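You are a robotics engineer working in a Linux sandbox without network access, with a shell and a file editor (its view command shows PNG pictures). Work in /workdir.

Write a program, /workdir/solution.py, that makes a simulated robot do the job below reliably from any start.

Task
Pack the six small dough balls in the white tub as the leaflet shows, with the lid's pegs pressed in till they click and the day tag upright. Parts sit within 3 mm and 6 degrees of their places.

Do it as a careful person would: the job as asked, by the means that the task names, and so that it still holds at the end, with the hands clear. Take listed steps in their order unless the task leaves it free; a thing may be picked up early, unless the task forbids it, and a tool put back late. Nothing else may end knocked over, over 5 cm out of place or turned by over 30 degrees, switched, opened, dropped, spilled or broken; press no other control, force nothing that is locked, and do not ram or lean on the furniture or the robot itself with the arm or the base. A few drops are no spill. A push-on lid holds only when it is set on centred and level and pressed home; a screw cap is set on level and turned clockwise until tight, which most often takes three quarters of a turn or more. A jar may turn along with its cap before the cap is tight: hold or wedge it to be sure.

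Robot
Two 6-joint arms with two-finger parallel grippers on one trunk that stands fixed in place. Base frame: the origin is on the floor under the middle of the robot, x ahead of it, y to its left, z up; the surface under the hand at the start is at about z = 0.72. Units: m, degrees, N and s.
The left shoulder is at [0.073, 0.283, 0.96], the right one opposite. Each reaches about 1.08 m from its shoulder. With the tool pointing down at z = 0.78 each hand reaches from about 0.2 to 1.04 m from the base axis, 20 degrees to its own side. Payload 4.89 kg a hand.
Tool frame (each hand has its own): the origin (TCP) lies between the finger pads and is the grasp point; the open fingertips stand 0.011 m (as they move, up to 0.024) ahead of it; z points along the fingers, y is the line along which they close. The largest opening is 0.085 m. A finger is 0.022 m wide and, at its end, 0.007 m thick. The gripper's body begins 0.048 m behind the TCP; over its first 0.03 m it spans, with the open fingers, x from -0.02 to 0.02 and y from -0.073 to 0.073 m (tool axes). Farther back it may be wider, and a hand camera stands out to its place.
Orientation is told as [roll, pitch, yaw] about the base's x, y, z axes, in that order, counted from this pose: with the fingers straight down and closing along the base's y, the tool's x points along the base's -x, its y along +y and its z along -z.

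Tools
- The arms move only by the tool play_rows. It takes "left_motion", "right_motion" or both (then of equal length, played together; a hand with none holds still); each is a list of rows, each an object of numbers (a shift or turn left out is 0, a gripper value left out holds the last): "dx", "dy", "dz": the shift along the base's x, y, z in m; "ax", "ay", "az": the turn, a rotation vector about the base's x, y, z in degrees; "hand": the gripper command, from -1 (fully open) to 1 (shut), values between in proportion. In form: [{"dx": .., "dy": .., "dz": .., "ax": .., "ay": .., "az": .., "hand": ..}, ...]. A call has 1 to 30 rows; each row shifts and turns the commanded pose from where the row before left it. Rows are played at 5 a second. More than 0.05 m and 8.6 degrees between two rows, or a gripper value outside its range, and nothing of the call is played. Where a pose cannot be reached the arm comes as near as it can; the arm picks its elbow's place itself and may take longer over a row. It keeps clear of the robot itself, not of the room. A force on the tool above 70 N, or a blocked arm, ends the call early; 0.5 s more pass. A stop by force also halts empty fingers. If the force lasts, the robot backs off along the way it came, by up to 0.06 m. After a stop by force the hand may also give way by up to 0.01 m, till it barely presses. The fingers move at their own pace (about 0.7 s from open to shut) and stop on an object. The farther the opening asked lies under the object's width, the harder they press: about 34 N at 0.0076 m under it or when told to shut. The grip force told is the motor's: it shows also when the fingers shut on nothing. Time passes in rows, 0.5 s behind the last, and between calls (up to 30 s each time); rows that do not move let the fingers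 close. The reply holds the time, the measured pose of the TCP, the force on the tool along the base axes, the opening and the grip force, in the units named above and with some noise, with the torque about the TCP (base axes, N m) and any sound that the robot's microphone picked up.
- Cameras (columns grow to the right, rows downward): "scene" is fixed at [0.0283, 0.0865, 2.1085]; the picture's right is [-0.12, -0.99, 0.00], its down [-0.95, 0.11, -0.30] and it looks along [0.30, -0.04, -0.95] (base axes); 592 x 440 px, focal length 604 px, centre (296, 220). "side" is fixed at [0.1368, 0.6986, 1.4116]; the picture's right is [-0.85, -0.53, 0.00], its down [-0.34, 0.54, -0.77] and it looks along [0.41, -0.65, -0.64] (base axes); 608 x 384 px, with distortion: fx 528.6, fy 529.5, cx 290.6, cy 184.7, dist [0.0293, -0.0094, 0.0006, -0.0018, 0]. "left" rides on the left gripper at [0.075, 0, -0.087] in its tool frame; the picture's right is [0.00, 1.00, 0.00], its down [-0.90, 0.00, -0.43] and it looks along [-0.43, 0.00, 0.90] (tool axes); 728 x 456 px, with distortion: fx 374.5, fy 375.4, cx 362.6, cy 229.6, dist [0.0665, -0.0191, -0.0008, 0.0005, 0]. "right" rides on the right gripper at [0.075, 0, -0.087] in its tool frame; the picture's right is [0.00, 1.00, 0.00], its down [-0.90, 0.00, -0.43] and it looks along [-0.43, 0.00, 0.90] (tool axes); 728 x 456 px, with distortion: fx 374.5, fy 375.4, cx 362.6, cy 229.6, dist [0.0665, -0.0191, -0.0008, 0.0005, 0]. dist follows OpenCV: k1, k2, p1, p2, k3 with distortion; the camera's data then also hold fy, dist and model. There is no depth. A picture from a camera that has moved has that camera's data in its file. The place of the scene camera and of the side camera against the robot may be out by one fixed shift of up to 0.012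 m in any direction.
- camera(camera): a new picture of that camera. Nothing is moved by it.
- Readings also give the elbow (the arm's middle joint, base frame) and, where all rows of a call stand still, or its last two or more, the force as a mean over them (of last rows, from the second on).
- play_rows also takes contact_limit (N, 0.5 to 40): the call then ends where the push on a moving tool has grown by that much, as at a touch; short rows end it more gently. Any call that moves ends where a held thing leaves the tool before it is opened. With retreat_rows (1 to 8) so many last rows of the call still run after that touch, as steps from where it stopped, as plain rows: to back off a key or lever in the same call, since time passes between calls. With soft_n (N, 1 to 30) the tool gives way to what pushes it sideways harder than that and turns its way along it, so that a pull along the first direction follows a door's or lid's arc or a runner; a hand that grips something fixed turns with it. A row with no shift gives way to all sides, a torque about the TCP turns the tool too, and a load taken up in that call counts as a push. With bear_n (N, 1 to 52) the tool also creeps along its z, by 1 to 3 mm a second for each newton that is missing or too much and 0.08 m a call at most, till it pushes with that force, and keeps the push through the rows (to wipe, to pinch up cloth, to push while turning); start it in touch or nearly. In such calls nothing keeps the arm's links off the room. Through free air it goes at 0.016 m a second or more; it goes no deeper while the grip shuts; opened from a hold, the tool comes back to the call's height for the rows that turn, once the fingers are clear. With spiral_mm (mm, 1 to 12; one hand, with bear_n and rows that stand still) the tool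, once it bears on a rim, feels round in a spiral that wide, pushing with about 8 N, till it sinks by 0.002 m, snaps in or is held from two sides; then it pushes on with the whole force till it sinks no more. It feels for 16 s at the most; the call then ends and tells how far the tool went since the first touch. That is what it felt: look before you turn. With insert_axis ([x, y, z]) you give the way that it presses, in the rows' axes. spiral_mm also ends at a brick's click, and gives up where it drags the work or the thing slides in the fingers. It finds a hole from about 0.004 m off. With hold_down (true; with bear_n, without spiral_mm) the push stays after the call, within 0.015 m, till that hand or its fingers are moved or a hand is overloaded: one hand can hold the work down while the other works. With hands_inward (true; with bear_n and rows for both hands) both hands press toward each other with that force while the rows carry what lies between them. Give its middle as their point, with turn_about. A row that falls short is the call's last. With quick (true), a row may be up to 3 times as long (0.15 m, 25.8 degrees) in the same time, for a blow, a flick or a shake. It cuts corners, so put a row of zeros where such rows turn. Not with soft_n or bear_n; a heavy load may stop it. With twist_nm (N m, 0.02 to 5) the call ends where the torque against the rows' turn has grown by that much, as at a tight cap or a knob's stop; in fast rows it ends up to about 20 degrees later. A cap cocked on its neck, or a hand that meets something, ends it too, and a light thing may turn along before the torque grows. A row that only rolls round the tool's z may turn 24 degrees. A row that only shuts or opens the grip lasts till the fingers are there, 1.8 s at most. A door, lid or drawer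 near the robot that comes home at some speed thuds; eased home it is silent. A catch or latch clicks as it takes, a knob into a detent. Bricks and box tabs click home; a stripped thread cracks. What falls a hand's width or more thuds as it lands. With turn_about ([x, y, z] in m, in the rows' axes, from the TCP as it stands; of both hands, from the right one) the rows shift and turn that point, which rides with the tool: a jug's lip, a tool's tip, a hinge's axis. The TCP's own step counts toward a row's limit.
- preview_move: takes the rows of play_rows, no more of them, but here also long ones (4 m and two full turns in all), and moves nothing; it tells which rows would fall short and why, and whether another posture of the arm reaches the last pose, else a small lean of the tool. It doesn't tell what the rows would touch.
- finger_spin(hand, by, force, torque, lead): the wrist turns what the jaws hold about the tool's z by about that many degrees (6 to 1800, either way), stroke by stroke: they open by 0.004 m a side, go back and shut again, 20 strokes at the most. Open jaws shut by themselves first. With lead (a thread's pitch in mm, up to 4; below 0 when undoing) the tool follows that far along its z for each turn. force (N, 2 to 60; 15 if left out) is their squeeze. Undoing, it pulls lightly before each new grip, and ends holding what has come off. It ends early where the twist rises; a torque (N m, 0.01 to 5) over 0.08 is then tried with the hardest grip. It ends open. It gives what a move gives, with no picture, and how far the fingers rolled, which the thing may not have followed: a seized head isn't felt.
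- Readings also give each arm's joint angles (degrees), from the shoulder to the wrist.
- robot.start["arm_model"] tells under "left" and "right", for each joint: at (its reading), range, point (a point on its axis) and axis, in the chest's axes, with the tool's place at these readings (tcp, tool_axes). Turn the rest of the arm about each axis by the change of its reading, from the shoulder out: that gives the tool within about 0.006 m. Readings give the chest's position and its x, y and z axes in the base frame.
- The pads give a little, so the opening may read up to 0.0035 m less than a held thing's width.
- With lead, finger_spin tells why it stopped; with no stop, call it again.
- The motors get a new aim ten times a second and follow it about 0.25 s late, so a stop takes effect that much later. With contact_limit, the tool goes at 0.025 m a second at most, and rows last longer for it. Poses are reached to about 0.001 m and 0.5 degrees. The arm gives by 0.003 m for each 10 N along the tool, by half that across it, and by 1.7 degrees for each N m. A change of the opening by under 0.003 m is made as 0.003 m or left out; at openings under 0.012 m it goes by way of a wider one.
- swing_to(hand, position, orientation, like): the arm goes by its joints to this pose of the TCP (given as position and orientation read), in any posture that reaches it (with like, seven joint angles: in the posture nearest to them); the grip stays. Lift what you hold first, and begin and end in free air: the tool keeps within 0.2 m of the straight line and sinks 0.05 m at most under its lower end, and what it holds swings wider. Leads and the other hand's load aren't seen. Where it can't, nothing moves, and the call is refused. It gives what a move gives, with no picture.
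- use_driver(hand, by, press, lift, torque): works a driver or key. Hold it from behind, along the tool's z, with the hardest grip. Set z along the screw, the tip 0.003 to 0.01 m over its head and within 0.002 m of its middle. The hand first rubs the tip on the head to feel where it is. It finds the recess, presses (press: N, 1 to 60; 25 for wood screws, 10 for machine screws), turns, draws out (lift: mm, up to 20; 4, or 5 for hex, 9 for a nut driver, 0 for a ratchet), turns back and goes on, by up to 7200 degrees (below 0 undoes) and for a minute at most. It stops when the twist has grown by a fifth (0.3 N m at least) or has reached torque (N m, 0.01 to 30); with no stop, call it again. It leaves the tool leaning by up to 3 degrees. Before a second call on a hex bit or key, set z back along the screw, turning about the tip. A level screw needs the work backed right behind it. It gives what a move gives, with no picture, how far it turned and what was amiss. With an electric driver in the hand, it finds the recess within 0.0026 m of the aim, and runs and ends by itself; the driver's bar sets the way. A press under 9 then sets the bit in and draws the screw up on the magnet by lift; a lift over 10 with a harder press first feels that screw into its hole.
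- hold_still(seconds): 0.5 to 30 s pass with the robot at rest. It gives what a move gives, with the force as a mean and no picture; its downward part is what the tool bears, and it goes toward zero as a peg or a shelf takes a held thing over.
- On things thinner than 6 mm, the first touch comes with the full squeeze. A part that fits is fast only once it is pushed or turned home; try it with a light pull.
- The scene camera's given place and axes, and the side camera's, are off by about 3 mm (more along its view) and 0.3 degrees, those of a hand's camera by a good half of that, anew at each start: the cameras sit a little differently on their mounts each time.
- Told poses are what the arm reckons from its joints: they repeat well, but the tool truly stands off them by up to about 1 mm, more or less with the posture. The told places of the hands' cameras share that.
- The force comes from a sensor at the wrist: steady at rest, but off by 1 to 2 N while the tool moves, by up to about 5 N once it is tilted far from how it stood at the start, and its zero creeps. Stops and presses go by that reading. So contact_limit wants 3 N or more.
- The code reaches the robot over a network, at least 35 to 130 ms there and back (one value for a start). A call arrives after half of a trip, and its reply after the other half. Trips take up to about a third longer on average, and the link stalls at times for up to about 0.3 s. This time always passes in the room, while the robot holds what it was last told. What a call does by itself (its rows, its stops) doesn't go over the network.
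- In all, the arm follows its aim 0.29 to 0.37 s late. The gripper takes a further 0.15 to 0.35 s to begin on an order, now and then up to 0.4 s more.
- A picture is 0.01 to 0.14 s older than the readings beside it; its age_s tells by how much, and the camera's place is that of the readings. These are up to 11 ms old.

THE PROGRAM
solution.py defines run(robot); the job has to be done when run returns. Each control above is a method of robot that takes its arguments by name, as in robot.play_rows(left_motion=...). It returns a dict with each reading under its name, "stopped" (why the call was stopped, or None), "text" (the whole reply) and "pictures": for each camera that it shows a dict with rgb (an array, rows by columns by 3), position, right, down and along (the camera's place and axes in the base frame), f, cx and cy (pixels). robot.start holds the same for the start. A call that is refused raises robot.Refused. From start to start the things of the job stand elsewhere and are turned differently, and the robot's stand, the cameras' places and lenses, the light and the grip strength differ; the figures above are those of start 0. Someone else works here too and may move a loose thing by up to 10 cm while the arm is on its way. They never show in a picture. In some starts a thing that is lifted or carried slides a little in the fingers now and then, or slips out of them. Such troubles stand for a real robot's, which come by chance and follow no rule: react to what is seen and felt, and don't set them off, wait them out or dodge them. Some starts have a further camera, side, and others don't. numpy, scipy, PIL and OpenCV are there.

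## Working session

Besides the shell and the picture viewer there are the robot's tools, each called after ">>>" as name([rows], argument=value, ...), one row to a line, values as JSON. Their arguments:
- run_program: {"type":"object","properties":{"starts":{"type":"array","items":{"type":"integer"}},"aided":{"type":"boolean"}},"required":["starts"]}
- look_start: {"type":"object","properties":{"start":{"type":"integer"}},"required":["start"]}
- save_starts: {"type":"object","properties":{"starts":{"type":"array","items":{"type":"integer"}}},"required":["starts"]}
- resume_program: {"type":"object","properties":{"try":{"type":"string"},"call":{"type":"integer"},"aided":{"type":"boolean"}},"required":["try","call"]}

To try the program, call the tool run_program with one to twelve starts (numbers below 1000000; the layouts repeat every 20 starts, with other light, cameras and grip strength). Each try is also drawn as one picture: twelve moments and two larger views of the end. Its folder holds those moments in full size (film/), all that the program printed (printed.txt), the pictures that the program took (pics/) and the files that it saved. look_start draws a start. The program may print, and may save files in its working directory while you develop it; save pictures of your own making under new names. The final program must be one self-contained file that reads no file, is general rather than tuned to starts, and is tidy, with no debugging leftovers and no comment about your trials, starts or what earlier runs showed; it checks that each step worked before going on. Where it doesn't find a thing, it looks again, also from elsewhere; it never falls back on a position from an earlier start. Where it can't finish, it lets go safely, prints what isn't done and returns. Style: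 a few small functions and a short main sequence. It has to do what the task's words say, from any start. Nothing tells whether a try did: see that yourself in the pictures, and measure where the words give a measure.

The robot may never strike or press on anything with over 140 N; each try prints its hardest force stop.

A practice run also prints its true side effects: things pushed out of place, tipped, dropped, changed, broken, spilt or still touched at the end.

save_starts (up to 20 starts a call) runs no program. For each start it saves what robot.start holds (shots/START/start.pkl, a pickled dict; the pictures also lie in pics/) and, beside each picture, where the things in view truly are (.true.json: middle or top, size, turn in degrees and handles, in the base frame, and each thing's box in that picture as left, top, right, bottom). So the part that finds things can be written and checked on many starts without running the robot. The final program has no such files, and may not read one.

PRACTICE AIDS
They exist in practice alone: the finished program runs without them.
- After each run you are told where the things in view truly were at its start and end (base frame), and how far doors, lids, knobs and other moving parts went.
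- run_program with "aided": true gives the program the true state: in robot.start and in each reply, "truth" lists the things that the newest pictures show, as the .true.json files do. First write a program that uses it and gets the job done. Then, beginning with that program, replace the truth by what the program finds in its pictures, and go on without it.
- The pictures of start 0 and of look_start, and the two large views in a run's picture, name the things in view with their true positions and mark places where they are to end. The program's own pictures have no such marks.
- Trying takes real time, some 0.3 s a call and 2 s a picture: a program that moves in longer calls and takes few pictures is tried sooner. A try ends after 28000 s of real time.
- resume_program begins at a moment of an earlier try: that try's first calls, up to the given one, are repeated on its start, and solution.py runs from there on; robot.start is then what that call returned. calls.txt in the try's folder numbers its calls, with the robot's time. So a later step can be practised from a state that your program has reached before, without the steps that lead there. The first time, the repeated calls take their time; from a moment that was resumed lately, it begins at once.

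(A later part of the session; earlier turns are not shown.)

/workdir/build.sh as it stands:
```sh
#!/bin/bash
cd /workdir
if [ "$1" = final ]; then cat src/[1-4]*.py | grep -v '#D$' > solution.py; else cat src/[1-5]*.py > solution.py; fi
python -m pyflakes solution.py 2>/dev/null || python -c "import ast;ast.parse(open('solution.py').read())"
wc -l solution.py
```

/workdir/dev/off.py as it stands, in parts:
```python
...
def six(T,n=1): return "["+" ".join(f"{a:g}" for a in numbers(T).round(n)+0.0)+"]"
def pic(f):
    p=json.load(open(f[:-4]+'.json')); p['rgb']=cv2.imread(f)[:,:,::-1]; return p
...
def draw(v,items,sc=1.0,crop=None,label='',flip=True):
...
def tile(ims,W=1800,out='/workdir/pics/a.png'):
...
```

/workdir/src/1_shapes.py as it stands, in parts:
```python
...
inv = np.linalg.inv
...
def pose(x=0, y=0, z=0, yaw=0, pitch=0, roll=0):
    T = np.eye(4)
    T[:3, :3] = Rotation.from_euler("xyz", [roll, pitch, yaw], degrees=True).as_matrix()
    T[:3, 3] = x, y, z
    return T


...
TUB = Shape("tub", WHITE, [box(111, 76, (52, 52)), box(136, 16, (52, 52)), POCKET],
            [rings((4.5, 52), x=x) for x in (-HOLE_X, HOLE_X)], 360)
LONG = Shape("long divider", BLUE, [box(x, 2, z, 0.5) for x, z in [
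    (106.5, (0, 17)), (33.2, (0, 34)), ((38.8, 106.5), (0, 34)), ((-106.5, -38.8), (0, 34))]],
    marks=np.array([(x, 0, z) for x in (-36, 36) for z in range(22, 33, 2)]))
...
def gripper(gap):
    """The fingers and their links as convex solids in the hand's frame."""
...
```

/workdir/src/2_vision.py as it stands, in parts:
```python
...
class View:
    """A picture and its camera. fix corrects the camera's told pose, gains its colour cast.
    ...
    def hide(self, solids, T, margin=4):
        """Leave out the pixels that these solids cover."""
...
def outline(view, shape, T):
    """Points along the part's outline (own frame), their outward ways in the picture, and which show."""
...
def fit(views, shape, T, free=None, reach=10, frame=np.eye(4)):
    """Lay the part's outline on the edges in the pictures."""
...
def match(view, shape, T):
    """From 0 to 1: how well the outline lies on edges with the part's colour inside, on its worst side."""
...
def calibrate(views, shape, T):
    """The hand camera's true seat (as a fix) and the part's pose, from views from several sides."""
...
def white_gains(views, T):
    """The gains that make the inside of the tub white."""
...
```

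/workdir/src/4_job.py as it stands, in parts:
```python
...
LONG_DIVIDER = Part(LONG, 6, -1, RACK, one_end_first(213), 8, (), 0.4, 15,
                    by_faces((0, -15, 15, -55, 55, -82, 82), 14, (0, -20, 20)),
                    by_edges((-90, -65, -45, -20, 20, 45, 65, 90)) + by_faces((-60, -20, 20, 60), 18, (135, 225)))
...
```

>>> run_program(starts=[100,101,103])

```text
start 100: the program ran to its end; ended at 923 s after 594 calls; force stops 0; side effects: db ball5 broken; picture: runs/027_start100/film.png
truly, at the start (base frame, m): white dough tub middle [0.534, -0.037, 0.746], turned -93.0 degrees; long divider middle [0.393, -0.035, 0.743], turned -91.0 degrees; short divider middle [0.357, -0.034, 0.743], turned -91.0 degrees; short divider middle [0.321, -0.034, 0.743], turned -91.0 degrees; small dough ball middle [0.374, 0.264, 0.741], turned 86.0 degrees; small dough ball middle [0.369, 0.184, 0.741], turned 136.0 degrees; small dough ball middle [0.454, 0.258, 0.741], turned -174.0 degrees; small dough ball middle [0.449, 0.178, 0.741], turned -124.0 degrees; small dough ball middle [0.534, 0.253, 0.741], turned -74.0 degrees; small dough ball middle [0.528, 0.173, 0.741], turned -24.0 degrees; blue tub lid middle [0.48, -0.286, 0.736], turned -2.0 degrees; yellow day tag middle [0.286, -0.299, 0.748], turned -86.0 degrees; red locking peg middle [0.279, -0.202, 0.741], turned 94.0 degrees; red locking peg middle [0.282, -0.245, 0.741], turned 94.0 degrees; oiled steel tray middle [0.451, 0.218, 0.724], turned -94.0 degrees; leaflet middle [0.783, -0.092, 0.841], turned -87.0 degrees
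truly, at the end (base frame, m): white dough tub middle [0.529, -0.039, 0.746], turned -93.0 degrees; long divider middle [0.538, -0.039, 0.741], turned -93.0 degrees; short divider middle [0.537, -0.075, 0.741], turned 177.0 degrees; short divider middle [0.54, -0.003, 0.741], turned 177.0 degrees; small dough ball middle [0.575, -0.042, 0.741], turned 54.0 degrees; small dough ball middle [0.572, -0.113, 0.741], turned 103.0 degrees; small dough ball middle [0.502, -0.037, 0.741], turned 139.0 degrees; small dough ball middle [0.498, -0.11, 0.741], turned -156.0 degrees; small dough ball middle [0.579, 0.03, 0.741], turned -122.0 degrees; small dough ball middle [0.505, 0.035, 0.741], turned -58.0 degrees; blue tub lid middle [0.538, -0.039, 0.781], turned 87.0 degrees; yellow day tag middle [0.45, -0.035, 0.753], turned -92.0 degrees; red locking peg middle [0.544, 0.084, 0.775], turned 62.0 degrees; red locking peg middle [0.533, -0.163, 0.775], turned 77.0 degrees; brown takeaway box left back ear middle [0.417, -0.639, 0.721], turned to 0.0 degrees (shut 90.0, open 0.0); brown takeaway box left lid wing middle [0.428, -0.532, 0.721], turned to 0.0 degrees (shut 90.0, open 0.0)
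truly, parts that move: brown takeaway box left back ear turns from 90 (shut) to 0 (open) degrees: 0 at the start, 0 to 0 on the way, 0 at the end; brown takeaway box left lid wing turns from 90 (shut) to 0 (open) degrees: 0 at the start, 0 to 0 on the way, 0 at the end; brown takeaway box lid flap turns from 90 (shut) to 0 (open) degrees: 0 at the start, 0 to 0 on the way, 0 at the end
dough ball: it is not where it was; looking again
The tub is packed.

start 101: the program ran to its end; ended at 1279 s after 733 calls; force stops 0; side effects: db long on the floor; picture: runs/027_start101/film.png
truly, at the start (base frame, m): white dough tub middle [0.668, -0.076, 0.746], turned -96.0 degrees; long divider middle [0.512, -0.093, 0.743], turned -81.0 degrees; short divider middle [0.476, -0.098, 0.743], turned -81.0 degrees; short divider middle [0.44, -0.104, 0.743], turned -81.0 degrees; small dough ball middle [0.504, 0.255, 0.741], turned 79.0 degrees; small dough ball middle [0.489, 0.176, 0.741], turned 129.0 degrees; small dough ball middle [0.583, 0.24, 0.741], turned 179.0 degrees; small dough ball middle [0.568, 0.162, 0.741], turned -131.0 degrees; small dough ball middle [0.661, 0.225, 0.741], turned -81.0 degrees; small dough ball middle [0.646, 0.147, 0.741], turned -31.0 degrees; blue tub lid middle [0.638, -0.32, 0.736], turned 1.0 degrees; yellow day tag middle [0.456, -0.37, 0.748], turned -89.0 degrees; red locking peg middle [0.455, -0.273, 0.741], turned 91.0 degrees; red locking peg middle [0.456, -0.316, 0.741], turned 91.0 degrees; peg holder middle [0.456, -0.328, 0.729], turned -89.0 degrees; oiled steel tray middle [0.575, 0.201, 0.724], turned -101.0 degrees
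truly, at the end (base frame, m): white dough tub middle [0.655, -0.073, 0.746], turned -94.0 degrees; long divider middle [0.298, -0.151, 0.026], turned -22.0 degrees; short divider middle [0.662, -0.109, 0.741], turned -4.0 degrees; short divider middle [0.661, -0.109, 0.741], turned 87.0 degrees; small dough ball middle [0.504, 0.255, 0.741], turned 79.0 degrees; small dough ball middle [0.489, 0.176, 0.741], turned 129.0 degrees; small dough ball middle [0.583, 0.24, 0.741], turned 179.0 degrees; small dough ball middle [0.568, 0.162, 0.741], turned -131.0 degrees; small dough ball middle [0.661, 0.225, 0.741], turned -81.0 degrees; small dough ball middle [0.646, 0.147, 0.741], turned -31.0 degrees; blue tub lid middle [0.638, -0.32, 0.736], turned 1.0 degrees; yellow day tag middle [0.456, -0.37, 0.748], turned -89.0 degrees; red locking peg middle [0.455, -0.273, 0.741], turned 91.0 degrees; red locking peg middle [0.456, -0.316, 0.741], turned 91.0 degrees; brown takeaway box left lid wing middle [0.578, -0.582, 0.721], turned to 0.0 degrees (shut 90.0, open 0.0); brown takeaway box left back ear middle [0.567, -0.689, 0.721], turned to 0.0 degrees (shut 90.0, open 0.0)
truly, parts that move: brown takeaway box left lid wing turns from 90 (shut) to 0 (open) degrees: 0 at the start, 0 to 0 on the way, 0 at the end; brown takeaway box left back ear turns from 90 (shut) to 0 (open) degrees: 0 at the start, 0 to 0 on the way, 0 at the end; brown takeaway box lid flap turns from 90 (shut) to 0 (open) degrees: 0 at the start, 0 to 0 on the way, 0 at the end
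long divider: the tub is not where it was; looking again
long divider: the other hand has missed it; looking again
short divider: it is not between the fingers; looking again
short divider: it doesn't go in; looking again
short divider: it doesn't go in; looking again
Stopped: no short divider is to be seen. Not in place: short divider, dough ball, dough ball, dough ball, dough ball, dough ball, dough ball, lid, peg, peg, day tag

start 103: the program ran to its end; ended at 966 s after 582 calls; force stops 0; side effects: none; picture: runs/027_start103/film.png
truly, at the start (base frame, m): white dough tub middle [0.567, 0.01, 0.746], turned -95.0 degrees; long divider middle [0.416, 0.064, 0.743], turned -89.0 degrees; short divider middle [0.38, 0.063, 0.743], turned -89.0 degrees; short divider middle [0.344, 0.063, 0.743], turned -89.0 degrees; small dough ball middle [0.452, 0.345, 0.741], turned 79.0 degrees; small dough ball middle [0.437, 0.267, 0.741], turned 129.0 degrees; small dough ball middle [0.53, 0.33, 0.741], turned 179.0 degrees; small dough ball middle [0.515, 0.252, 0.741], turned -131.0 degrees; small dough ball middle [0.609, 0.315, 0.741], turned -81.0 degrees; small dough ball middle [0.594, 0.237, 0.741], turned -31.0 degrees; blue tub lid middle [0.544, -0.241, 0.736], turned -5.0 degrees; yellow day tag middle [0.359, -0.28, 0.748], turned -76.0 degrees; red locking peg middle [0.336, -0.186, 0.741], turned 104.0 degrees; red locking peg middle [0.346, -0.228, 0.741], turned 104.0 degrees; oiled steel tray middle [0.523, 0.291, 0.724], turned -101.0 degrees; peg holder middle [0.349, -0.239, 0.729], turned -76.0 degrees
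truly, at the end (base frame, m): white dough tub middle [0.564, 0.011, 0.746], turned -95.0 degrees; long divider middle [0.574, 0.01, 0.741], turned -95.0 degrees; short divider middle [0.57, -0.026, 0.741], turned 175.0 degrees; short divider middle [0.576, 0.046, 0.741], turned 175.0 degrees; small dough ball middle [0.541, 0.085, 0.741], turned 14.0 degrees; small dough ball middle [0.604, -0.064, 0.741], turned 79.0 degrees; small dough ball middle [0.617, 0.079, 0.741], turned 129.0 degrees; small dough ball middle [0.531, -0.059, 0.741], turned 179.0 degrees; small dough ball middle [0.536, 0.014, 0.741], turned -130.0 degrees; small dough ball middle [0.61, 0.007, 0.741], turned -81.0 degrees; blue tub lid middle [0.574, 0.01, 0.781], turned 85.0 degrees; yellow day tag middle [0.486, 0.017, 0.753], turned -95.0 degrees; red locking peg middle [0.563, -0.114, 0.775], turned 84.0 degrees; red locking peg middle [0.583, 0.133, 0.775], turned 113.0 degrees; brown takeaway box left back ear middle [0.467, -0.589, 0.721], turned to 0.0 degrees (shut 90.0, open 0.0); brown takeaway box left side middle [0.467, -0.697, 0.721], turned to 0.0 degrees (shut 90.0, open 0.0)
truly, parts that move: brown takeaway box left back ear turns from 90 (shut) to 0 (open) degrees: 0 at the start, 0 to 0 on the way, 0 at the end; brown takeaway box left side turns from 90 (shut) to 0 (open) degrees: 0 at the start, 0 to 0 on the way, 0 at the end; brown takeaway box lid flap turns from 90 (shut) to 0 (open) degrees: 0 at the start, 0 to 0 on the way, 0 at the end; brown takeaway box lid turns from 90 (shut) to 0 (open) degrees: 0 at the start, 0 to 0 on the way, 0 at the end; brown takeaway box left lid wing turns from 90 (shut) to 0 (open) degrees: 0 at the start, 0 to 0 on the way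, 0 at the end
long divider: it is not between the fingers; looking again
The tub is packed.
```

```bash
cd /workdir; cat runs/027_start100/printed.txt; ls runs/027_start100 runs/027_start101; head -c 1500 runs/027_start100/calls.txt; ls runs/027_start101/pics | head -80
```

```text
dough ball: it is not where it was; looking again
The tub is packed.
runs/027_start100:
calls.txt
film
film.png
pics
printed.txt
solution.py

runs/027_start101:
calls.txt
film
film.png
pics
printed.txt
solution.py
1 1.2 s play_rows
2 4.5 s play_rows
3 5.8 s play_rows
4 9.0 s play_rows
5 9.0 s camera
6 10.1 s preview_move
7 14.2 s play_rows
8 14.3 s camera
9 16.1 s play_rows
10 16.1 s camera
11 18.1 s play_rows
12 18.2 s camera
13 22.2 s play_rows
14 26.9 s play_rows
15 27.0 s preview_move
16 31.8 s play_rows
17 31.8 s camera
18 35.2 s play_rows
19 35.2 s camera
20 38.6 s play_rows
21 38.7 s camera
22 40.2 s play_rows
23 40.3 s camera
24 43.7 s play_rows
25 43.7 s camera
26 45.9 s play_rows
27 50.7 s play_rows
28 50.7 s preview_move
29 55.1 s play_rows
30 55.1 s camera
31 58.5 s play_rows
32 58.5 s camera
33 61.9 s play_rows
34 62.0 s camera
35 63.5 s play_rows
36 63.6 s camera
37 67.0 s play_rows
38 67.0 s camera
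39 69.2 s play_rows
40 73.6 s play_rows
41 73.6 s camera
42 74.8 s preview_move
43 79.2 s play_rows
44 79.2 s camera
45 81.0 s play_rows
46 81.1 s camera
47 82.8 s play_rows
48 82.9 s camera
49 91.2 s preview_move
50 94.5 s play_rows
51 96.9 s play_rows
52 96.9 s camera
53 99.1 s play_rows
54 99.2 s camera
55 99.7 s preview_move
56 99.7 s preview_move
57 101.3 s play_rows
58 103.4 s play_rows
59 103.5 s camera
60 106.1 s play_rows
61 106.1 s camera
62 108.3 s play_rows
63 109.4 s hold_still
64 110.9 s play_rows
65 114.3 s play_rows
66 116.0 s play_rows
67 117.5 s play_rows
68 118.6 s hold_still
69 120.4 s play_rows
70 122.3 s play_rows
71 122.4 s camera
72 123.5 s play_rows
73 124.6 s hold_still
74 125.9 s play_rows
75 132.4 s play_rows
76 134.2 s play_rows
77 136.1 s play_row000_left.json
000_left.png
000_right.json
000_right.png
000_scene.json
000_scene.png
000_side.json
000_side.png
006_scene.json
006_scene.png
010_right.json
010_right.png
012_right.json
012_right.png
014_right.json
014_right.png
021_left.json
021_left.png
023_left.json
023_left.png
026_left.json
026_left.png
028_left.json
028_left.png
030_left.json
030_left.png
037_right.json
037_right.png
040_right.json
040_right.png
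042_right.json
042_right.png
044_right.json
044_right.png
047_right.json
047_right.png
051_scene.json
051_scene.png
055_right.json
055_right.png
057_right.json
057_right.png
059_right.json
059_right.png
065_right.json
065_right.png
067_right.json
067_right.png
073_right.json
073_right.png
075_right.json
075_right.png
088_right.json
088_right.png
091_right.json
091_right.png
101_right.json
101_right.png
103_right.json
103_right.png
105_right.json
105_right.png
109_right.json
109_right.png
111_right.json
111_right.png
113_right.json
113_right.png
117_scene.json
117_scene.png
120_right.json
120_right.png
122_right.json
122_right.png
125_right.json
125_right.png
130_right.json
130_right.png
132_right.json
132_right.png
```

View /workdir/runs/027_start101/film.png

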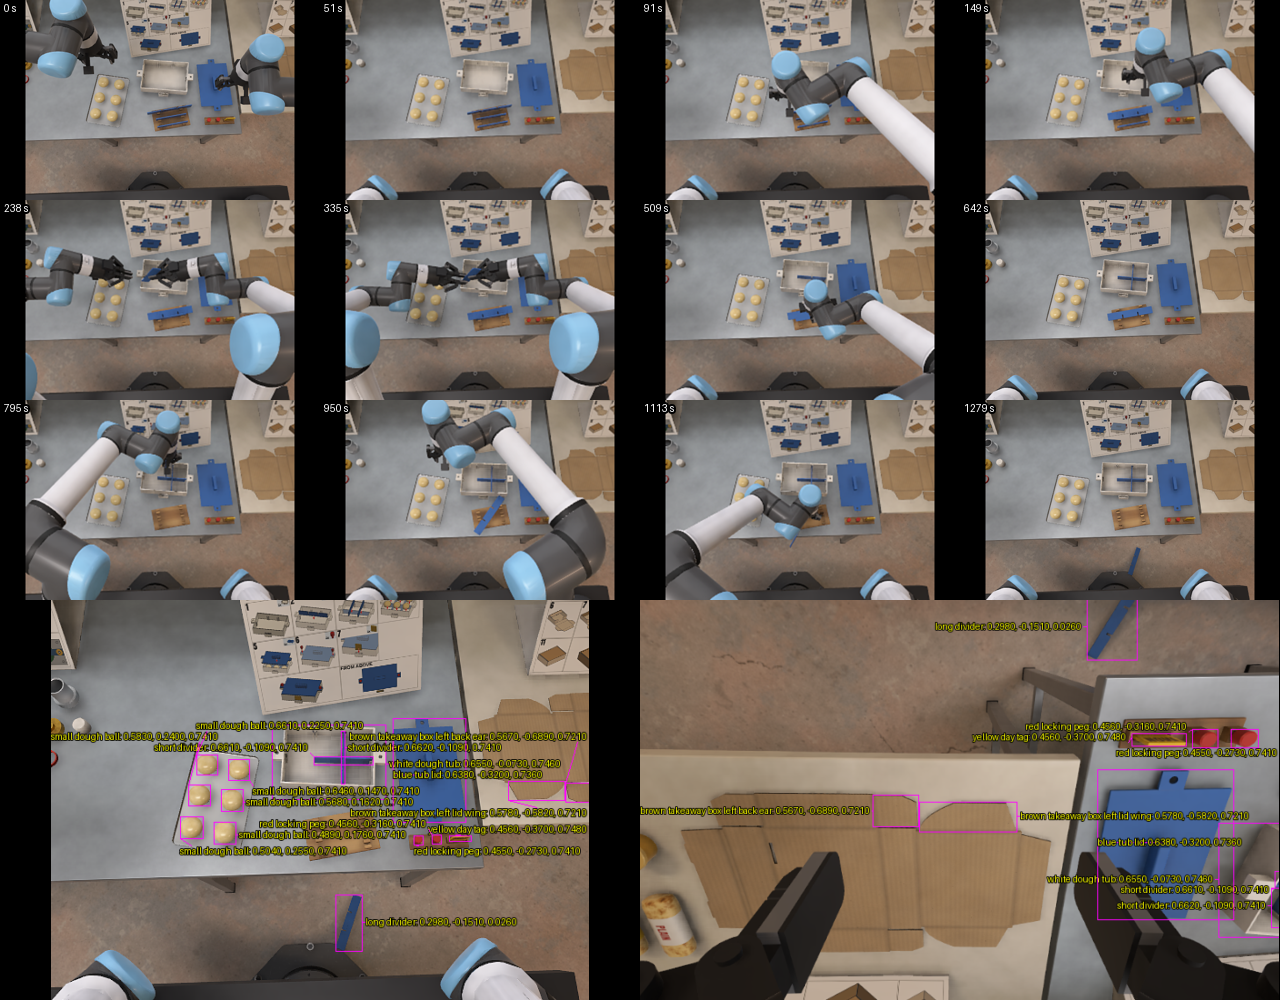

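```bash
cd /workdir; ./build.sh; cat lg.sh lg2.sh; cat dev/off.py; cat dev/resume.py; cat dev/ed.py
```

```text
1454 solution.py
#!/bin/bash
# ./lg.sh RUN_DIR [tail]
grep -v "ranked\|  tub \|no reach\|weight\|fallen:\|felt\|force on the tool changed\|calibrated" /workdir/runs/$1/log.txt | sed 's/true-seen/ts/; s/it is not between the fingers/not held/' | tail -${2:-60} | cut -c1-${3:-150}
#!/bin/bash
# ./lg2.sh RUN FROM_PATTERN [head] [width]
grep -v "ranked\|  tub \|no reach\|weight\|fallen:\|force on the tool changed\|calibrated\|SURVEY" /workdir/runs/$1/log.txt | sed -n "/$2/,\$p" | sed 's/true-seen/ts/; s/it is not between the fingers/not held/; s/the held thing left the tool; the comman/SLIP/; s/it sank and bears again, or is held fro/sank/' | uniq | head -${3:-60} | cut -c1-${4:-140}
import glob,json,pickle,sys,os,zlib,warnings
warnings.simplefilter("ignore")
SRC=os.environ.get("SRC","/workdir/src")
for f in sorted(glob.glob(SRC+'/[1-4]_*.py')): exec("\n".join(l for l in open(f).read().split("\n") if not l.endswith("#D")))
np.set_printoptions(suppress=True,precision=2,linewidth=200,legacy="1.25")
SH={s.name:s for s in (TUB,LONG,SHORT,BALL,LID,PEG,TAG)}
def six(T,n=1): return "["+" ".join(f"{a:g}" for a in numbers(T).round(n)+0.0)+"]"
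def pic(f):
    p=json.load(open(f[:-4]+'.json')); p['rgb']=cv2.imread(f)[:,:,::-1]; return p
def records(run,kinds=None):
    files=[f for f in sorted(glob.glob(f'/workdir/runs/{run}/pics/*_*.png'),key=lambda f:int(os.path.basename(f).split('_')[0])) if ('left' in f or 'right' in f) and not os.path.basename(f).startswith('000')]
    def fat(a):
        if isinstance(a,list): return [fat(b) for b in a]
        if isinstance(a,tuple) and len(a) and isinstance(a[0],str) and a[0]=='view':
            d=a[1]; f=files[d['meta']['n']-1]
            v=View(pic(f),np.eye(4),d['meta']['gains']); assert abs(v.told-d['told']).max()<.2,(f,)
            v.__dict__.update({k:x for k,x in d.items() if k not in('blind','heights','own')}); v.file=f
            v.blind=np.frombuffer(zlib.decompress(d['blind']),np.uint8).reshape(v.rgb.shape[:2]).copy()
            v.own=np.frombuffer(zlib.decompress(d['own']),np.uint8).reshape(v.rgb.shape[:2]).copy() if 'own' in d else v.blind
            v.heights=None if d['heights'] is None else np.frombuffer(zlib.decompress(d['heights']),np.float32).reshape(1300,1800)
            return v
        if isinstance(a,tuple) and len(a) and isinstance(a[0],str) and a[0]=='shape': return SH[a[1]] if a[2]==SH[a[1]].sunk else SH[a[1]]._replace(sunk=a[2])
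        return a
    with open(f'/workdir/runs/{run}/rec.pkl','rb') as fh:
        while True:
            try: kind,args=pickle.load(fh)
            except EOFError: return
            if kinds is None or kind in kinds: yield kind,fat(args)
def true_of(views,shape,T):
    c=middle(shape,T); key={"tub":"dough tub"}.get(shape.name,shape.name)
    ts=[t for v in views for t in v.meta['truth'] if key in t['name']]
    return min(ts,key=lambda t:norm(np.array(t['centre'])*1000-c)) if ts else None
def err(views,shape,T):
    t=true_of(views,shape,T)
    return None if t is None else np.array(t['centre'])*1000-middle(shape,T)
def draw(v,items,sc=1.0,crop=None,label='',flip=True):
    im=cv2.resize(v.rgb[:,:,::-1],None,fx=sc,fy=sc,interpolation=cv2.INTER_CUBIC)
    cs,_=cv2.findContours(cv2.resize(v.blind,None,fx=sc,fy=sc),cv2.RETR_LIST,cv2.CHAIN_APPROX_SIMPLE); cv2.drawContours(im,cs,-1,(255,0,255),1)
    allp=[]
    for k,(sh,T) in enumerate(items):
        P,n,shown=outline(v,sh,T); uv=(v.project(put(T,P[shown]))+.5)*sc; allp.append(uv)
        for u in uv: cv2.circle(im,tuple(u.astype(int)),1,[(0,0,255),(0,255,0),(0,255,255),(255,255,0)][k%4],-1)
    if crop:
        c=np.vstack(allp); c=(c.min(0)+c.max(0))/2 if len(c) else np.array(im.shape[1::-1])/2
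        x,y=np.clip(c-np.array(crop)/2,0,np.maximum(np.array(im.shape[1::-1])-crop,0)).astype(int); im=im[y:y+crop[1],x:x+crop[0]]
    if flip and v.rgb.shape[1]==728: im=im[::-1,::-1]
    im=np.ascontiguousarray(im); cv2.putText(im,label,(4,14),0,.5,(0,0,0),3); cv2.putText(im,label,(4,14),0,.5,(0,255,255),1); return im
def tile(ims,W=1800,out='/workdir/pics/a.png'):
    rows=[[]]
    for i in ims:
        if sum(j.shape[1] for j in rows[-1])+i.shape[1]>W: rows.append([])
        rows[-1].append(i)
    o=[]
    for r in rows:
        h=max(i.shape[0] for i in r); R=np.hstack([np.pad(i,((0,h-i.shape[0]),(0,0),(0,0))) for i in r]); o.append(np.pad(R,((0,3),(0,W-R.shape[1]),(0,0))))
    cv2.imwrite(out,np.vstack(o))
def small_cases():
    for run,name,ds,T,t in pickle.load(open('/workdir/dev/small.pkl','rb')):
        views=[]
        for d in ds:
            v=View.__new__(View); v.__dict__.update(d); h=np.full((1300,1800),TABLE,np.float32); h[100:1000]=v.heights; v.heights=h; views.append(v)
        yield run,SH[name],views,T,t
"""python dev/resume.py RUN STEP_INDEX [extra code]: builds a solution.py that goes on from that step; prints the call number."""
import sys,pickle,base64,glob
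run,index=sys.argv[1],int(sys.argv[2]); states=[]
with open(f'/workdir/runs/{run}/states.pkl','rb') as f:
    while True:
        try: states.append(pickle.load(f))
        except EOFError: break
st=states[index]
calls=[l.split() for l in open(f'/workdir/runs/{run}/calls.txt')]
n=max(int(c[0]) for c in calls if float(c[1])<=st['clock']+0.051 and c[3]!='preview_move')
src="".join(open(f).read() for f in sorted(glob.glob('/workdir/src/[1-5]*.py')))
src=src.replace('''    job = Job(robot)
    try:
        find_tub(job)
        for arm in (job.other, job.arm):
            calibrate_camera(job, arm)
''','''    job = Job(Primed(robot))
    restore(job, STATE)
    try:
''')
src+=f"\nimport base64\nSTATE = pickle.loads(base64.b64decode({base64.b64encode(pickle.dumps(st))!r}))\n"+"\n".join(sys.argv[3:])+"\n"
open('/workdir/solution.py','w').write(src); print('call',n,'clock',st['clock'],'todo',[i for i,_ in st['todo']])
S,V,A,J,D=['/workdir/src/'+n for n in('1_shapes.py','2_vision.py','3_arm.py','4_job.py','5_debug.py')]
def sub(f,a,b):
    s=open(f).read(); assert s.count(a)==1,(f,a,s.count(a)); open(f,'w').write(s.replace(a,b))
def func(f,name,new):
    import re
    s=open(f).read(); m=re.search(r'^def '+name+r'\(.*?(?=^\S|\Z)',s,re.S|re.M); assert m,name
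    open(f,'w').write(s[:m.start()]+(new.strip('\n')+'\n\n\n' if new.strip() else '')+s[m.end():])
```

>>> run_program(starts=[100,101], aided=true)

```text
start 100: the program ran to its end; ended at 940 s after 612 calls; force stops 0; side effects: none; picture: runs/028_start100/film.png
truly, at the start (base frame, m): white dough tub middle [0.534, -0.037, 0.746], turned -93.0 degrees; long divider middle [0.393, -0.035, 0.743], turned -91.0 degrees; short divider middle [0.357, -0.034, 0.743], turned -91.0 degrees; short divider middle [0.321, -0.034, 0.743], turned -91.0 degrees; small dough ball middle [0.374, 0.264, 0.741], turned 86.0 degrees; small dough ball middle [0.369, 0.184, 0.741], turned 136.0 degrees; small dough ball middle [0.454, 0.258, 0.741], turned -174.0 degrees; small dough ball middle [0.449, 0.178, 0.741], turned -124.0 degrees; small dough ball middle [0.534, 0.253, 0.741], turned -74.0 degrees; small dough ball middle [0.528, 0.173, 0.741], turned -24.0 degrees; blue tub lid middle [0.48, -0.286, 0.736], turned -2.0 degrees; yellow day tag middle [0.286, -0.299, 0.748], turned -86.0 degrees; red locking peg middle [0.279, -0.202, 0.741], turned 94.0 degrees; red locking peg middle [0.282, -0.245, 0.741], turned 94.0 degrees; oiled steel tray middle [0.451, 0.218, 0.724], turned -94.0 degrees; leaflet middle [0.783, -0.092, 0.841], turned -87.0 degrees
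truly, at the end (base frame, m): white dough tub middle [0.53, -0.038, 0.746], turned -93.0 degrees; long divider middle [0.54, -0.038, 0.741], turned -93.0 degrees; short divider middle [0.538, -0.075, 0.741], turned 177.0 degrees; short divider middle [0.541, -0.002, 0.741], turned 177.0 degrees; small dough ball middle [0.572, -0.112, 0.741], turned 38.0 degrees; small dough ball middle [0.498, -0.109, 0.741], turned 104.0 degrees; small dough ball middle [0.502, -0.037, 0.741], turned 139.0 degrees; small dough ball middle [0.576, -0.041, 0.741], turned -157.0 degrees; small dough ball middle [0.505, 0.035, 0.741], turned -122.0 degrees; small dough ball middle [0.58, 0.032, 0.741], turned -57.0 degrees; blue tub lid middle [0.539, -0.038, 0.781], turned 87.0 degrees; yellow day tag middle [0.452, -0.033, 0.753], turned -93.0 degrees; red locking peg middle [0.546, 0.085, 0.775], turned 61.0 degrees; red locking peg middle [0.533, -0.162, 0.775], turned 92.0 degrees; brown takeaway box left back ear middle [0.417, -0.639, 0.721], turned to 0.0 degrees (shut 90.0, open 0.0); brown takeaway box left lid wing middle [0.428, -0.532, 0.721], turned to 0.0 degrees (shut 90.0, open 0.0)
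truly, parts that move: brown takeaway box left back ear turns from 90 (shut) to 0 (open) degrees: 0 at the start, 0 to 0 on the way, 0 at the end; brown takeaway box left lid wing turns from 90 (shut) to 0 (open) degrees: 0 at the start, 0 to 0 on the way, 0 at the end; brown takeaway box lid flap turns from 90 (shut) to 0 (open) degrees: 0 at the start, 0 to 0 on the way, 0 at the end
dough ball: it is not between the fingers; looking again
The tub is packed.

start 101: the program ran to its end; ended at 878 s after 557 calls; force stops 0; side effects: none; picture: runs/028_start101/film.png
truly, at the start (base frame, m): white dough tub middle [0.668, -0.076, 0.746], turned -96.0 degrees; long divider middle [0.512, -0.093, 0.743], turned -81.0 degrees; short divider middle [0.476, -0.098, 0.743], turned -81.0 degrees; short divider middle [0.44, -0.104, 0.743], turned -81.0 degrees; small dough ball middle [0.504, 0.255, 0.741], turned 79.0 degrees; small dough ball middle [0.489, 0.176, 0.741], turned 129.0 degrees; small dough ball middle [0.583, 0.24, 0.741], turned 179.0 degrees; small dough ball middle [0.568, 0.162, 0.741], turned -131.0 degrees; small dough ball middle [0.661, 0.225, 0.741], turned -81.0 degrees; small dough ball middle [0.646, 0.147, 0.741], turned -31.0 degrees; blue tub lid middle [0.638, -0.32, 0.736], turned 1.0 degrees; yellow day tag middle [0.456, -0.37, 0.748], turned -89.0 degrees; red locking peg middle [0.455, -0.273, 0.741], turned 91.0 degrees; red locking peg middle [0.456, -0.316, 0.741], turned 91.0 degrees; peg holder middle [0.456, -0.328, 0.729], turned -89.0 degrees; oiled steel tray middle [0.575, 0.201, 0.724], turned -101.0 degrees
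truly, at the end (base frame, m): white dough tub middle [0.666, -0.076, 0.746], turned -96.0 degrees; long divider middle [0.675, -0.076, 0.741], turned -96.0 degrees; short divider middle [0.671, -0.112, 0.741], turned 174.0 degrees; short divider middle [0.678, -0.04, 0.741], turned 174.0 degrees; small dough ball middle [0.638, -0.072, 0.741], turned 28.0 degrees; small dough ball middle [0.63, -0.145, 0.741], turned 93.0 degrees; small dough ball middle [0.712, -0.081, 0.741], turned 127.0 degrees; small dough ball middle [0.704, -0.152, 0.741], turned -167.0 degrees; small dough ball middle [0.646, 0.0, 0.741], turned -132.0 degrees; small dough ball middle [0.72, -0.009, 0.741], turned -67.0 degrees; blue tub lid middle [0.675, -0.076, 0.781], turned 84.0 degrees; yellow day tag middle [0.587, -0.067, 0.753], turned -96.0 degrees; red locking peg middle [0.688, 0.047, 0.775], turned 85.0 degrees; red locking peg middle [0.661, -0.2, 0.775], turned 85.0 degrees; brown takeaway box left lid wing middle [0.578, -0.582, 0.721], turned to 0.0 degrees (shut 90.0, open 0.0); brown takeaway box left back ear middle [0.567, -0.689, 0.721], turned to 0.0 degrees (shut 90.0, open 0.0)
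truly, parts that move: brown takeaway box left lid wing turns from 90 (shut) to 0 (open) degrees: 0 at the start, 0 to 0 on the way, 0 at the end; brown takeaway box left back ear turns from 90 (shut) to 0 (open) degrees: 0 at the start, 0 to 0 on the way, 0 at the end; brown takeaway box lid flap turns from 90 (shut) to 0 (open) degrees: 0 at the start, 0 to 0 on the way, 0 at the end
The tub is packed.
```

```bash
cd /workdir; sed -n 60,135p runs/027_start101/calls.txt | tr '\n' ';'; echo; ls runs/027_start101/film; cat > dev/sheet.py <<'E'
import sys,glob,os,cv2,numpy as np
run,a,b=sys.argv[1],int(sys.argv[2]),int(sys.argv[3]); sc=float(sys.argv[4]) if len(sys.argv)>4 else .6
ims=[]
for f in sorted(glob.glob(f'/workdir/runs/{run}/pics/*.png'),key=lambda f:int(os.path.basename(f).split('_')[0])):
    n=int(os.path.basename(f).split('_')[0])
    if a<=n<=b:
        im=cv2.imread(f)
        if im.shape[1]==728: im=im[::-1,::-1]
        im=cv2.resize(im,(int(728*sc),int(456*sc)),interpolation=cv2.INTER_AREA)
        cv2.putText(im,os.path.basename(f)[:-4],(4,14),0,.5,(0,0,0),3); cv2.putText(im,os.path.basename(f)[:-4],(4,14),0,.5,(0,255,255),1); ims.append(im)
k=int(1800//(728*sc))
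while len(ims)%k: ims.append(ims[0]*0)
cv2.imwrite('/workdir/pics/a.png',np.vstack([np.hstack(ims[i:i+k]) for i in range(0,len(ims),k)]))
E
python dev/sheet.py 027_start101 65 135
```

```text
60 108.8 s play_rows;61 108.8 s camera;62 111.0 s play_rows;63 112.0 s hold_still;64 113.5 s play_rows;65 116.8 s play_rows;66 118.5 s play_rows;67 120.0 s play_rows;68 121.0 s hold_still;69 122.7 s play_rows;70 124.6 s play_rows;71 124.7 s camera;72 124.8 s preview_move;73 126.7 s play_rows;74 126.8 s camera;75 129.3 s play_rows;76 132.3 s play_rows;77 133.8 s play_rows;78 135.5 s play_rows;79 135.5 s preview_move;80 139.2 s play_rows;81 141.3 s play_rows;82 141.4 s camera;83 143.1 s play_rows;84 143.2 s camera;85 145.1 s play_rows;86 145.1 s camera;87 147.5 s preview_move;88 149.4 s play_rows;89 149.5 s camera;90 151.2 s play_rows;91 151.3 s camera;92 153.2 s play_rows;93 153.2 s camera;94 160.6 s play_rows;95 164.9 s play_rows;96 164.9 s camera;97 166.1 s preview_move;98 170.0 s play_rows;99 170.1 s camera;100 171.8 s play_rows;101 171.8 s camera;102 173.8 s play_rows;103 173.8 s camera;104 180.2 s preview_move;105 183.3 s play_rows;106 186.0 s play_rows;107 186.1 s camera;108 188.2 s play_rows;109 188.2 s camera;110 191.7 s preview_move;111 198.4 s play_rows;112 199.4 s play_rows;113 201.7 s play_rows;114 201.8 s camera;115 204.0 s play_rows;116 205.0 s hold_still;117 206.5 s play_rows;118 209.8 s play_rows;119 211.5 s play_rows;120 213.0 s play_rows;121 214.0 s hold_still;122 215.7 s play_rows;123 215.9 s preview_move;124 220.2 s play_rows;125 220.3 s preview_move;126 225.4 s play_rows;127 225.5 s camera;128 225.6 s camera;129 227.9 s play_rows;130 229.2 s play_rows;131 232.7 s play_rows;132 234.6 s play_rows;133 236.3 s play_rows;134 237.9 s play_rows;135 239.6 s play_rows;
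00_0s.png
01_51s.png
02_91s.png
03_149s.png
04_238s.png
05_335s.png
06_509s.png
07_642s.png
08_795s.png
09_950s.png
10_1113s.png
11_1279s.png
```

View /workdir/pics/a.png

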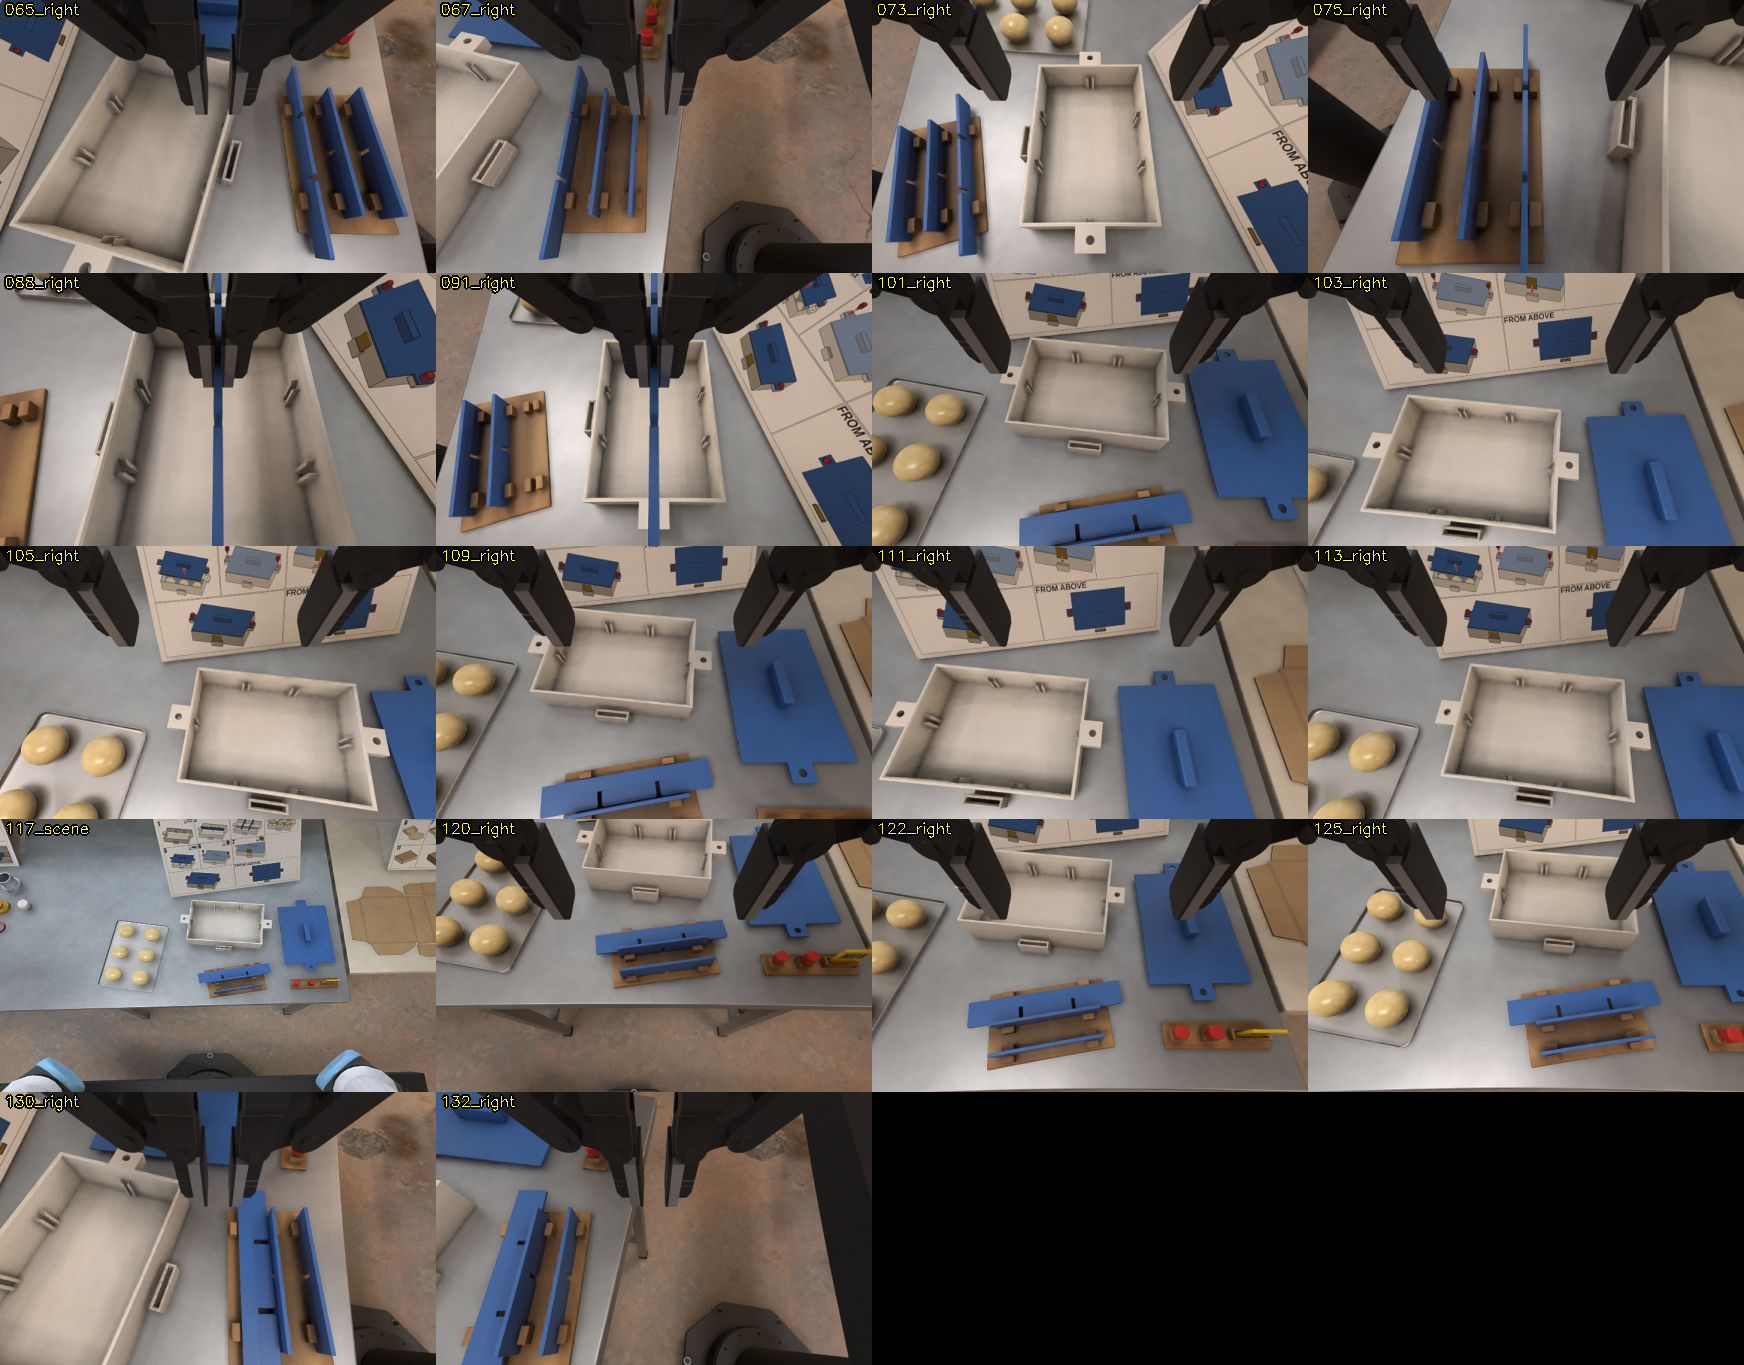

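```bash
cd /workdir; cat > dev/r1.py <<'E'
exec(open('/workdir/dev/off.py').read())
R='/workdir/runs/027_start101/pics/'
P=lambda n:pic(R+f'{n:03d}_right.png')
mount=inv(pose(*np.array(json.load(open(R+'000_right.json')).get('tcp',[0,0,0])))) 
mount=np.eye(4); 
r=np.array([0,1,0.]);d=np.array([-.9,0,-.43]);a=np.array([-.43,0,.9])
M=np.eye(4);M[:3,:3]=Rotation.from_matrix(np.c_[r,d,a]).as_matrix();M[:3,3]=75,0,-87
mount=pose(0,0,0,0,180,0)@M
def V(n,gap,fix=np.eye(4),gains=1,load=None):
    v=View(P(n),fix,gains); v.hand=v.told@inv(mount); v.hide(gripper(gap),v.hand,7)
    if load is not None: v.hide(LONG.solids,v.hand@load,8)
    v.own=v.blind; return v
vs=[V(n,85) for n in (37,40,42,44,47)]
T=fit(vs,TUB,pose(677,-77,720,-96),reach=24)
fix,T=calibrate(vs,TUB,T); g=white_gains(vs,T); print(six(fix,2),six(T),g)
ims=[]
for n,gap,load in((73,85,None),(88,4,1),(91,4,1)):
    load=load and inv(LONG_DIVIDER.grips[0].hand)
    v=V(n,gap,fix,g,load); F=fit([v],TUB,T,reach=9); print(n,six(v.hand),match(v,TUB,T),six(F),match(v,TUB,F),outline(v,TUB,T)[2].mean())
    ims.append(draw(v,[(TUB,T),(TUB,F)],1.2))
tile(ims)
E
python dev/r1.py
```

```text
[-0.33 -0.01 1.71 -0.05 -0.01 0.12] [677.2 -76.3 720 -96.6 0 0] [1.   1.09 1.19]
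73 [671.7 -128.2 945 83.3 0.3 -0.1] 0.6601211739109604 [677.7 -76.3 720 -96.5 0 0] 0.71440788041857 1.0
88 [677.5 -76.3 836.5 83.6 -4 -0.3] 0.3188440007289755 [676.9 -76.5 720 -96.6 0 0] 0.31652757410135723 0.30994897959183676
91 [671.8 -127.4 945.7 83.6 -0.2 0] 0.28685891421269016 [677.6 -76.3 720 -96.6 0 0] 0.2903276648864177 0.653276955602537
```

View /workdir/pics/a.png

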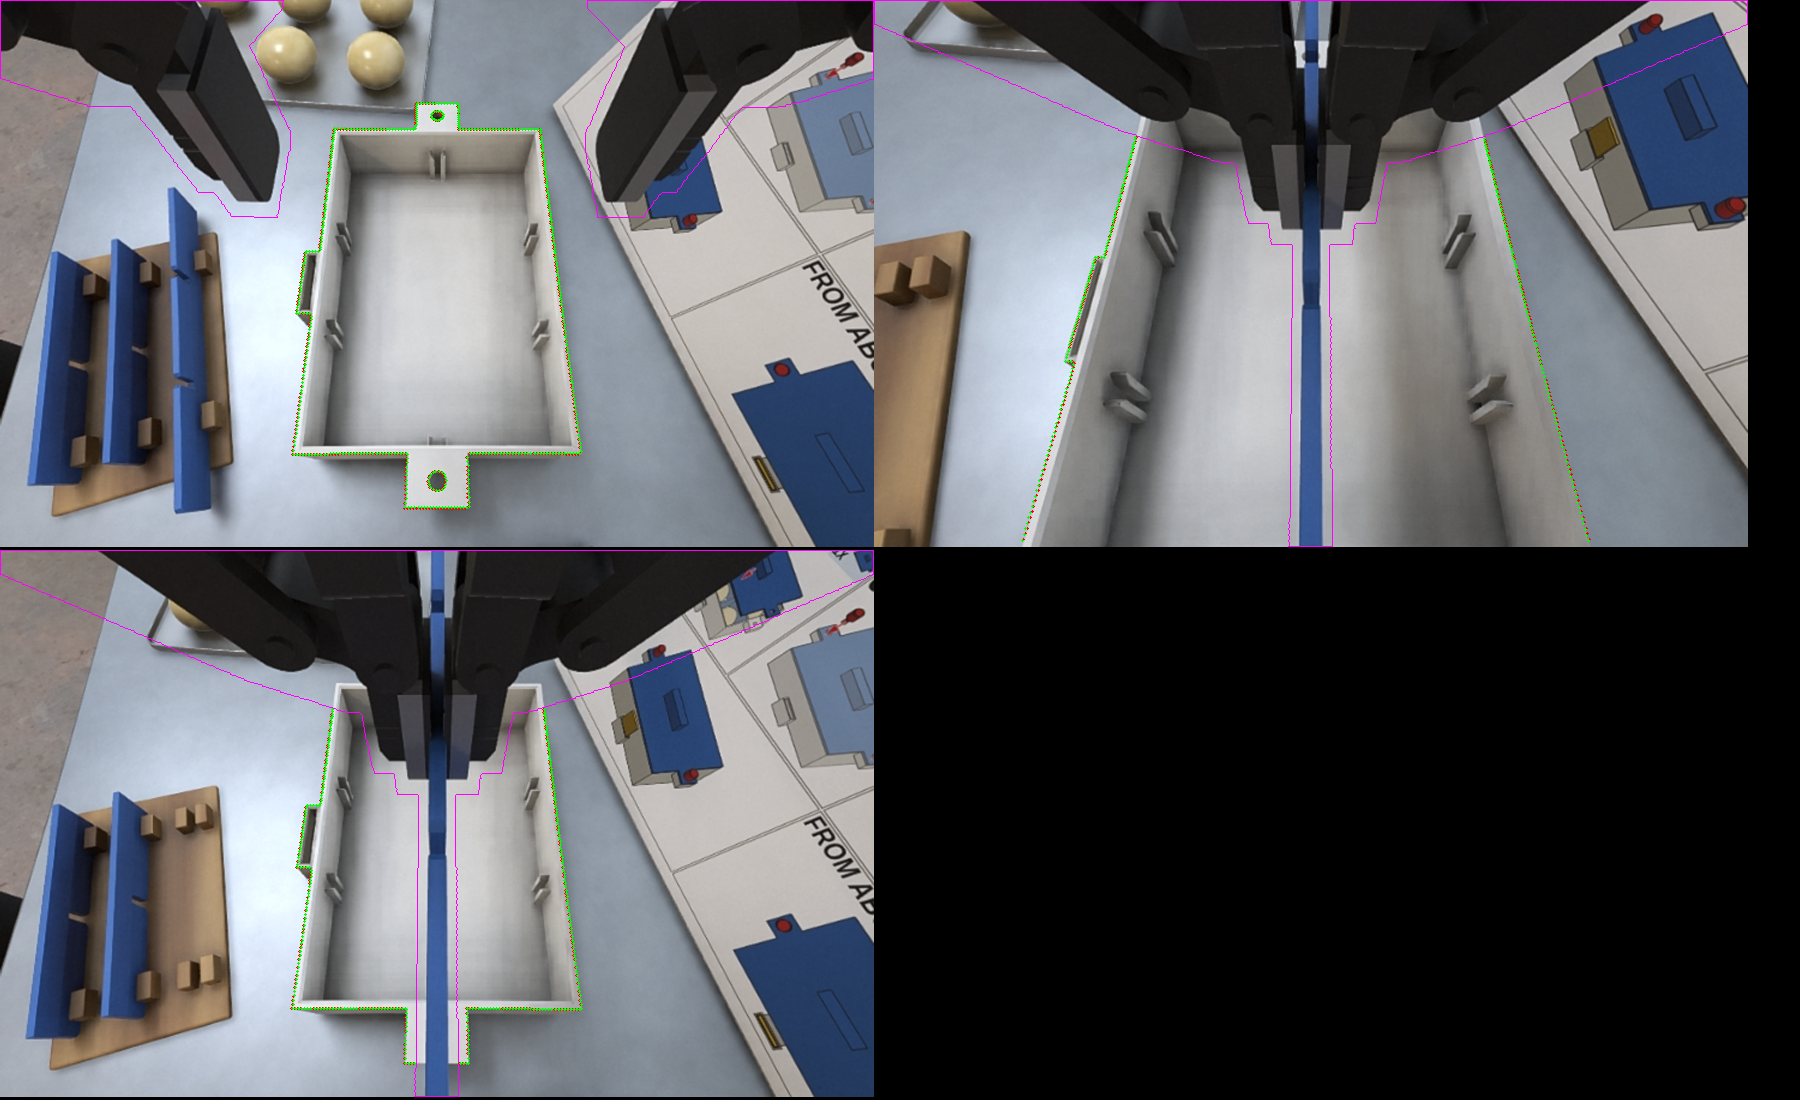

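```bash
cd /workdir; ls runs/027_start101/pics/*.png | wc -l; python dev/sheet.py 027_start101 130 290 .49
```

```text
197
```

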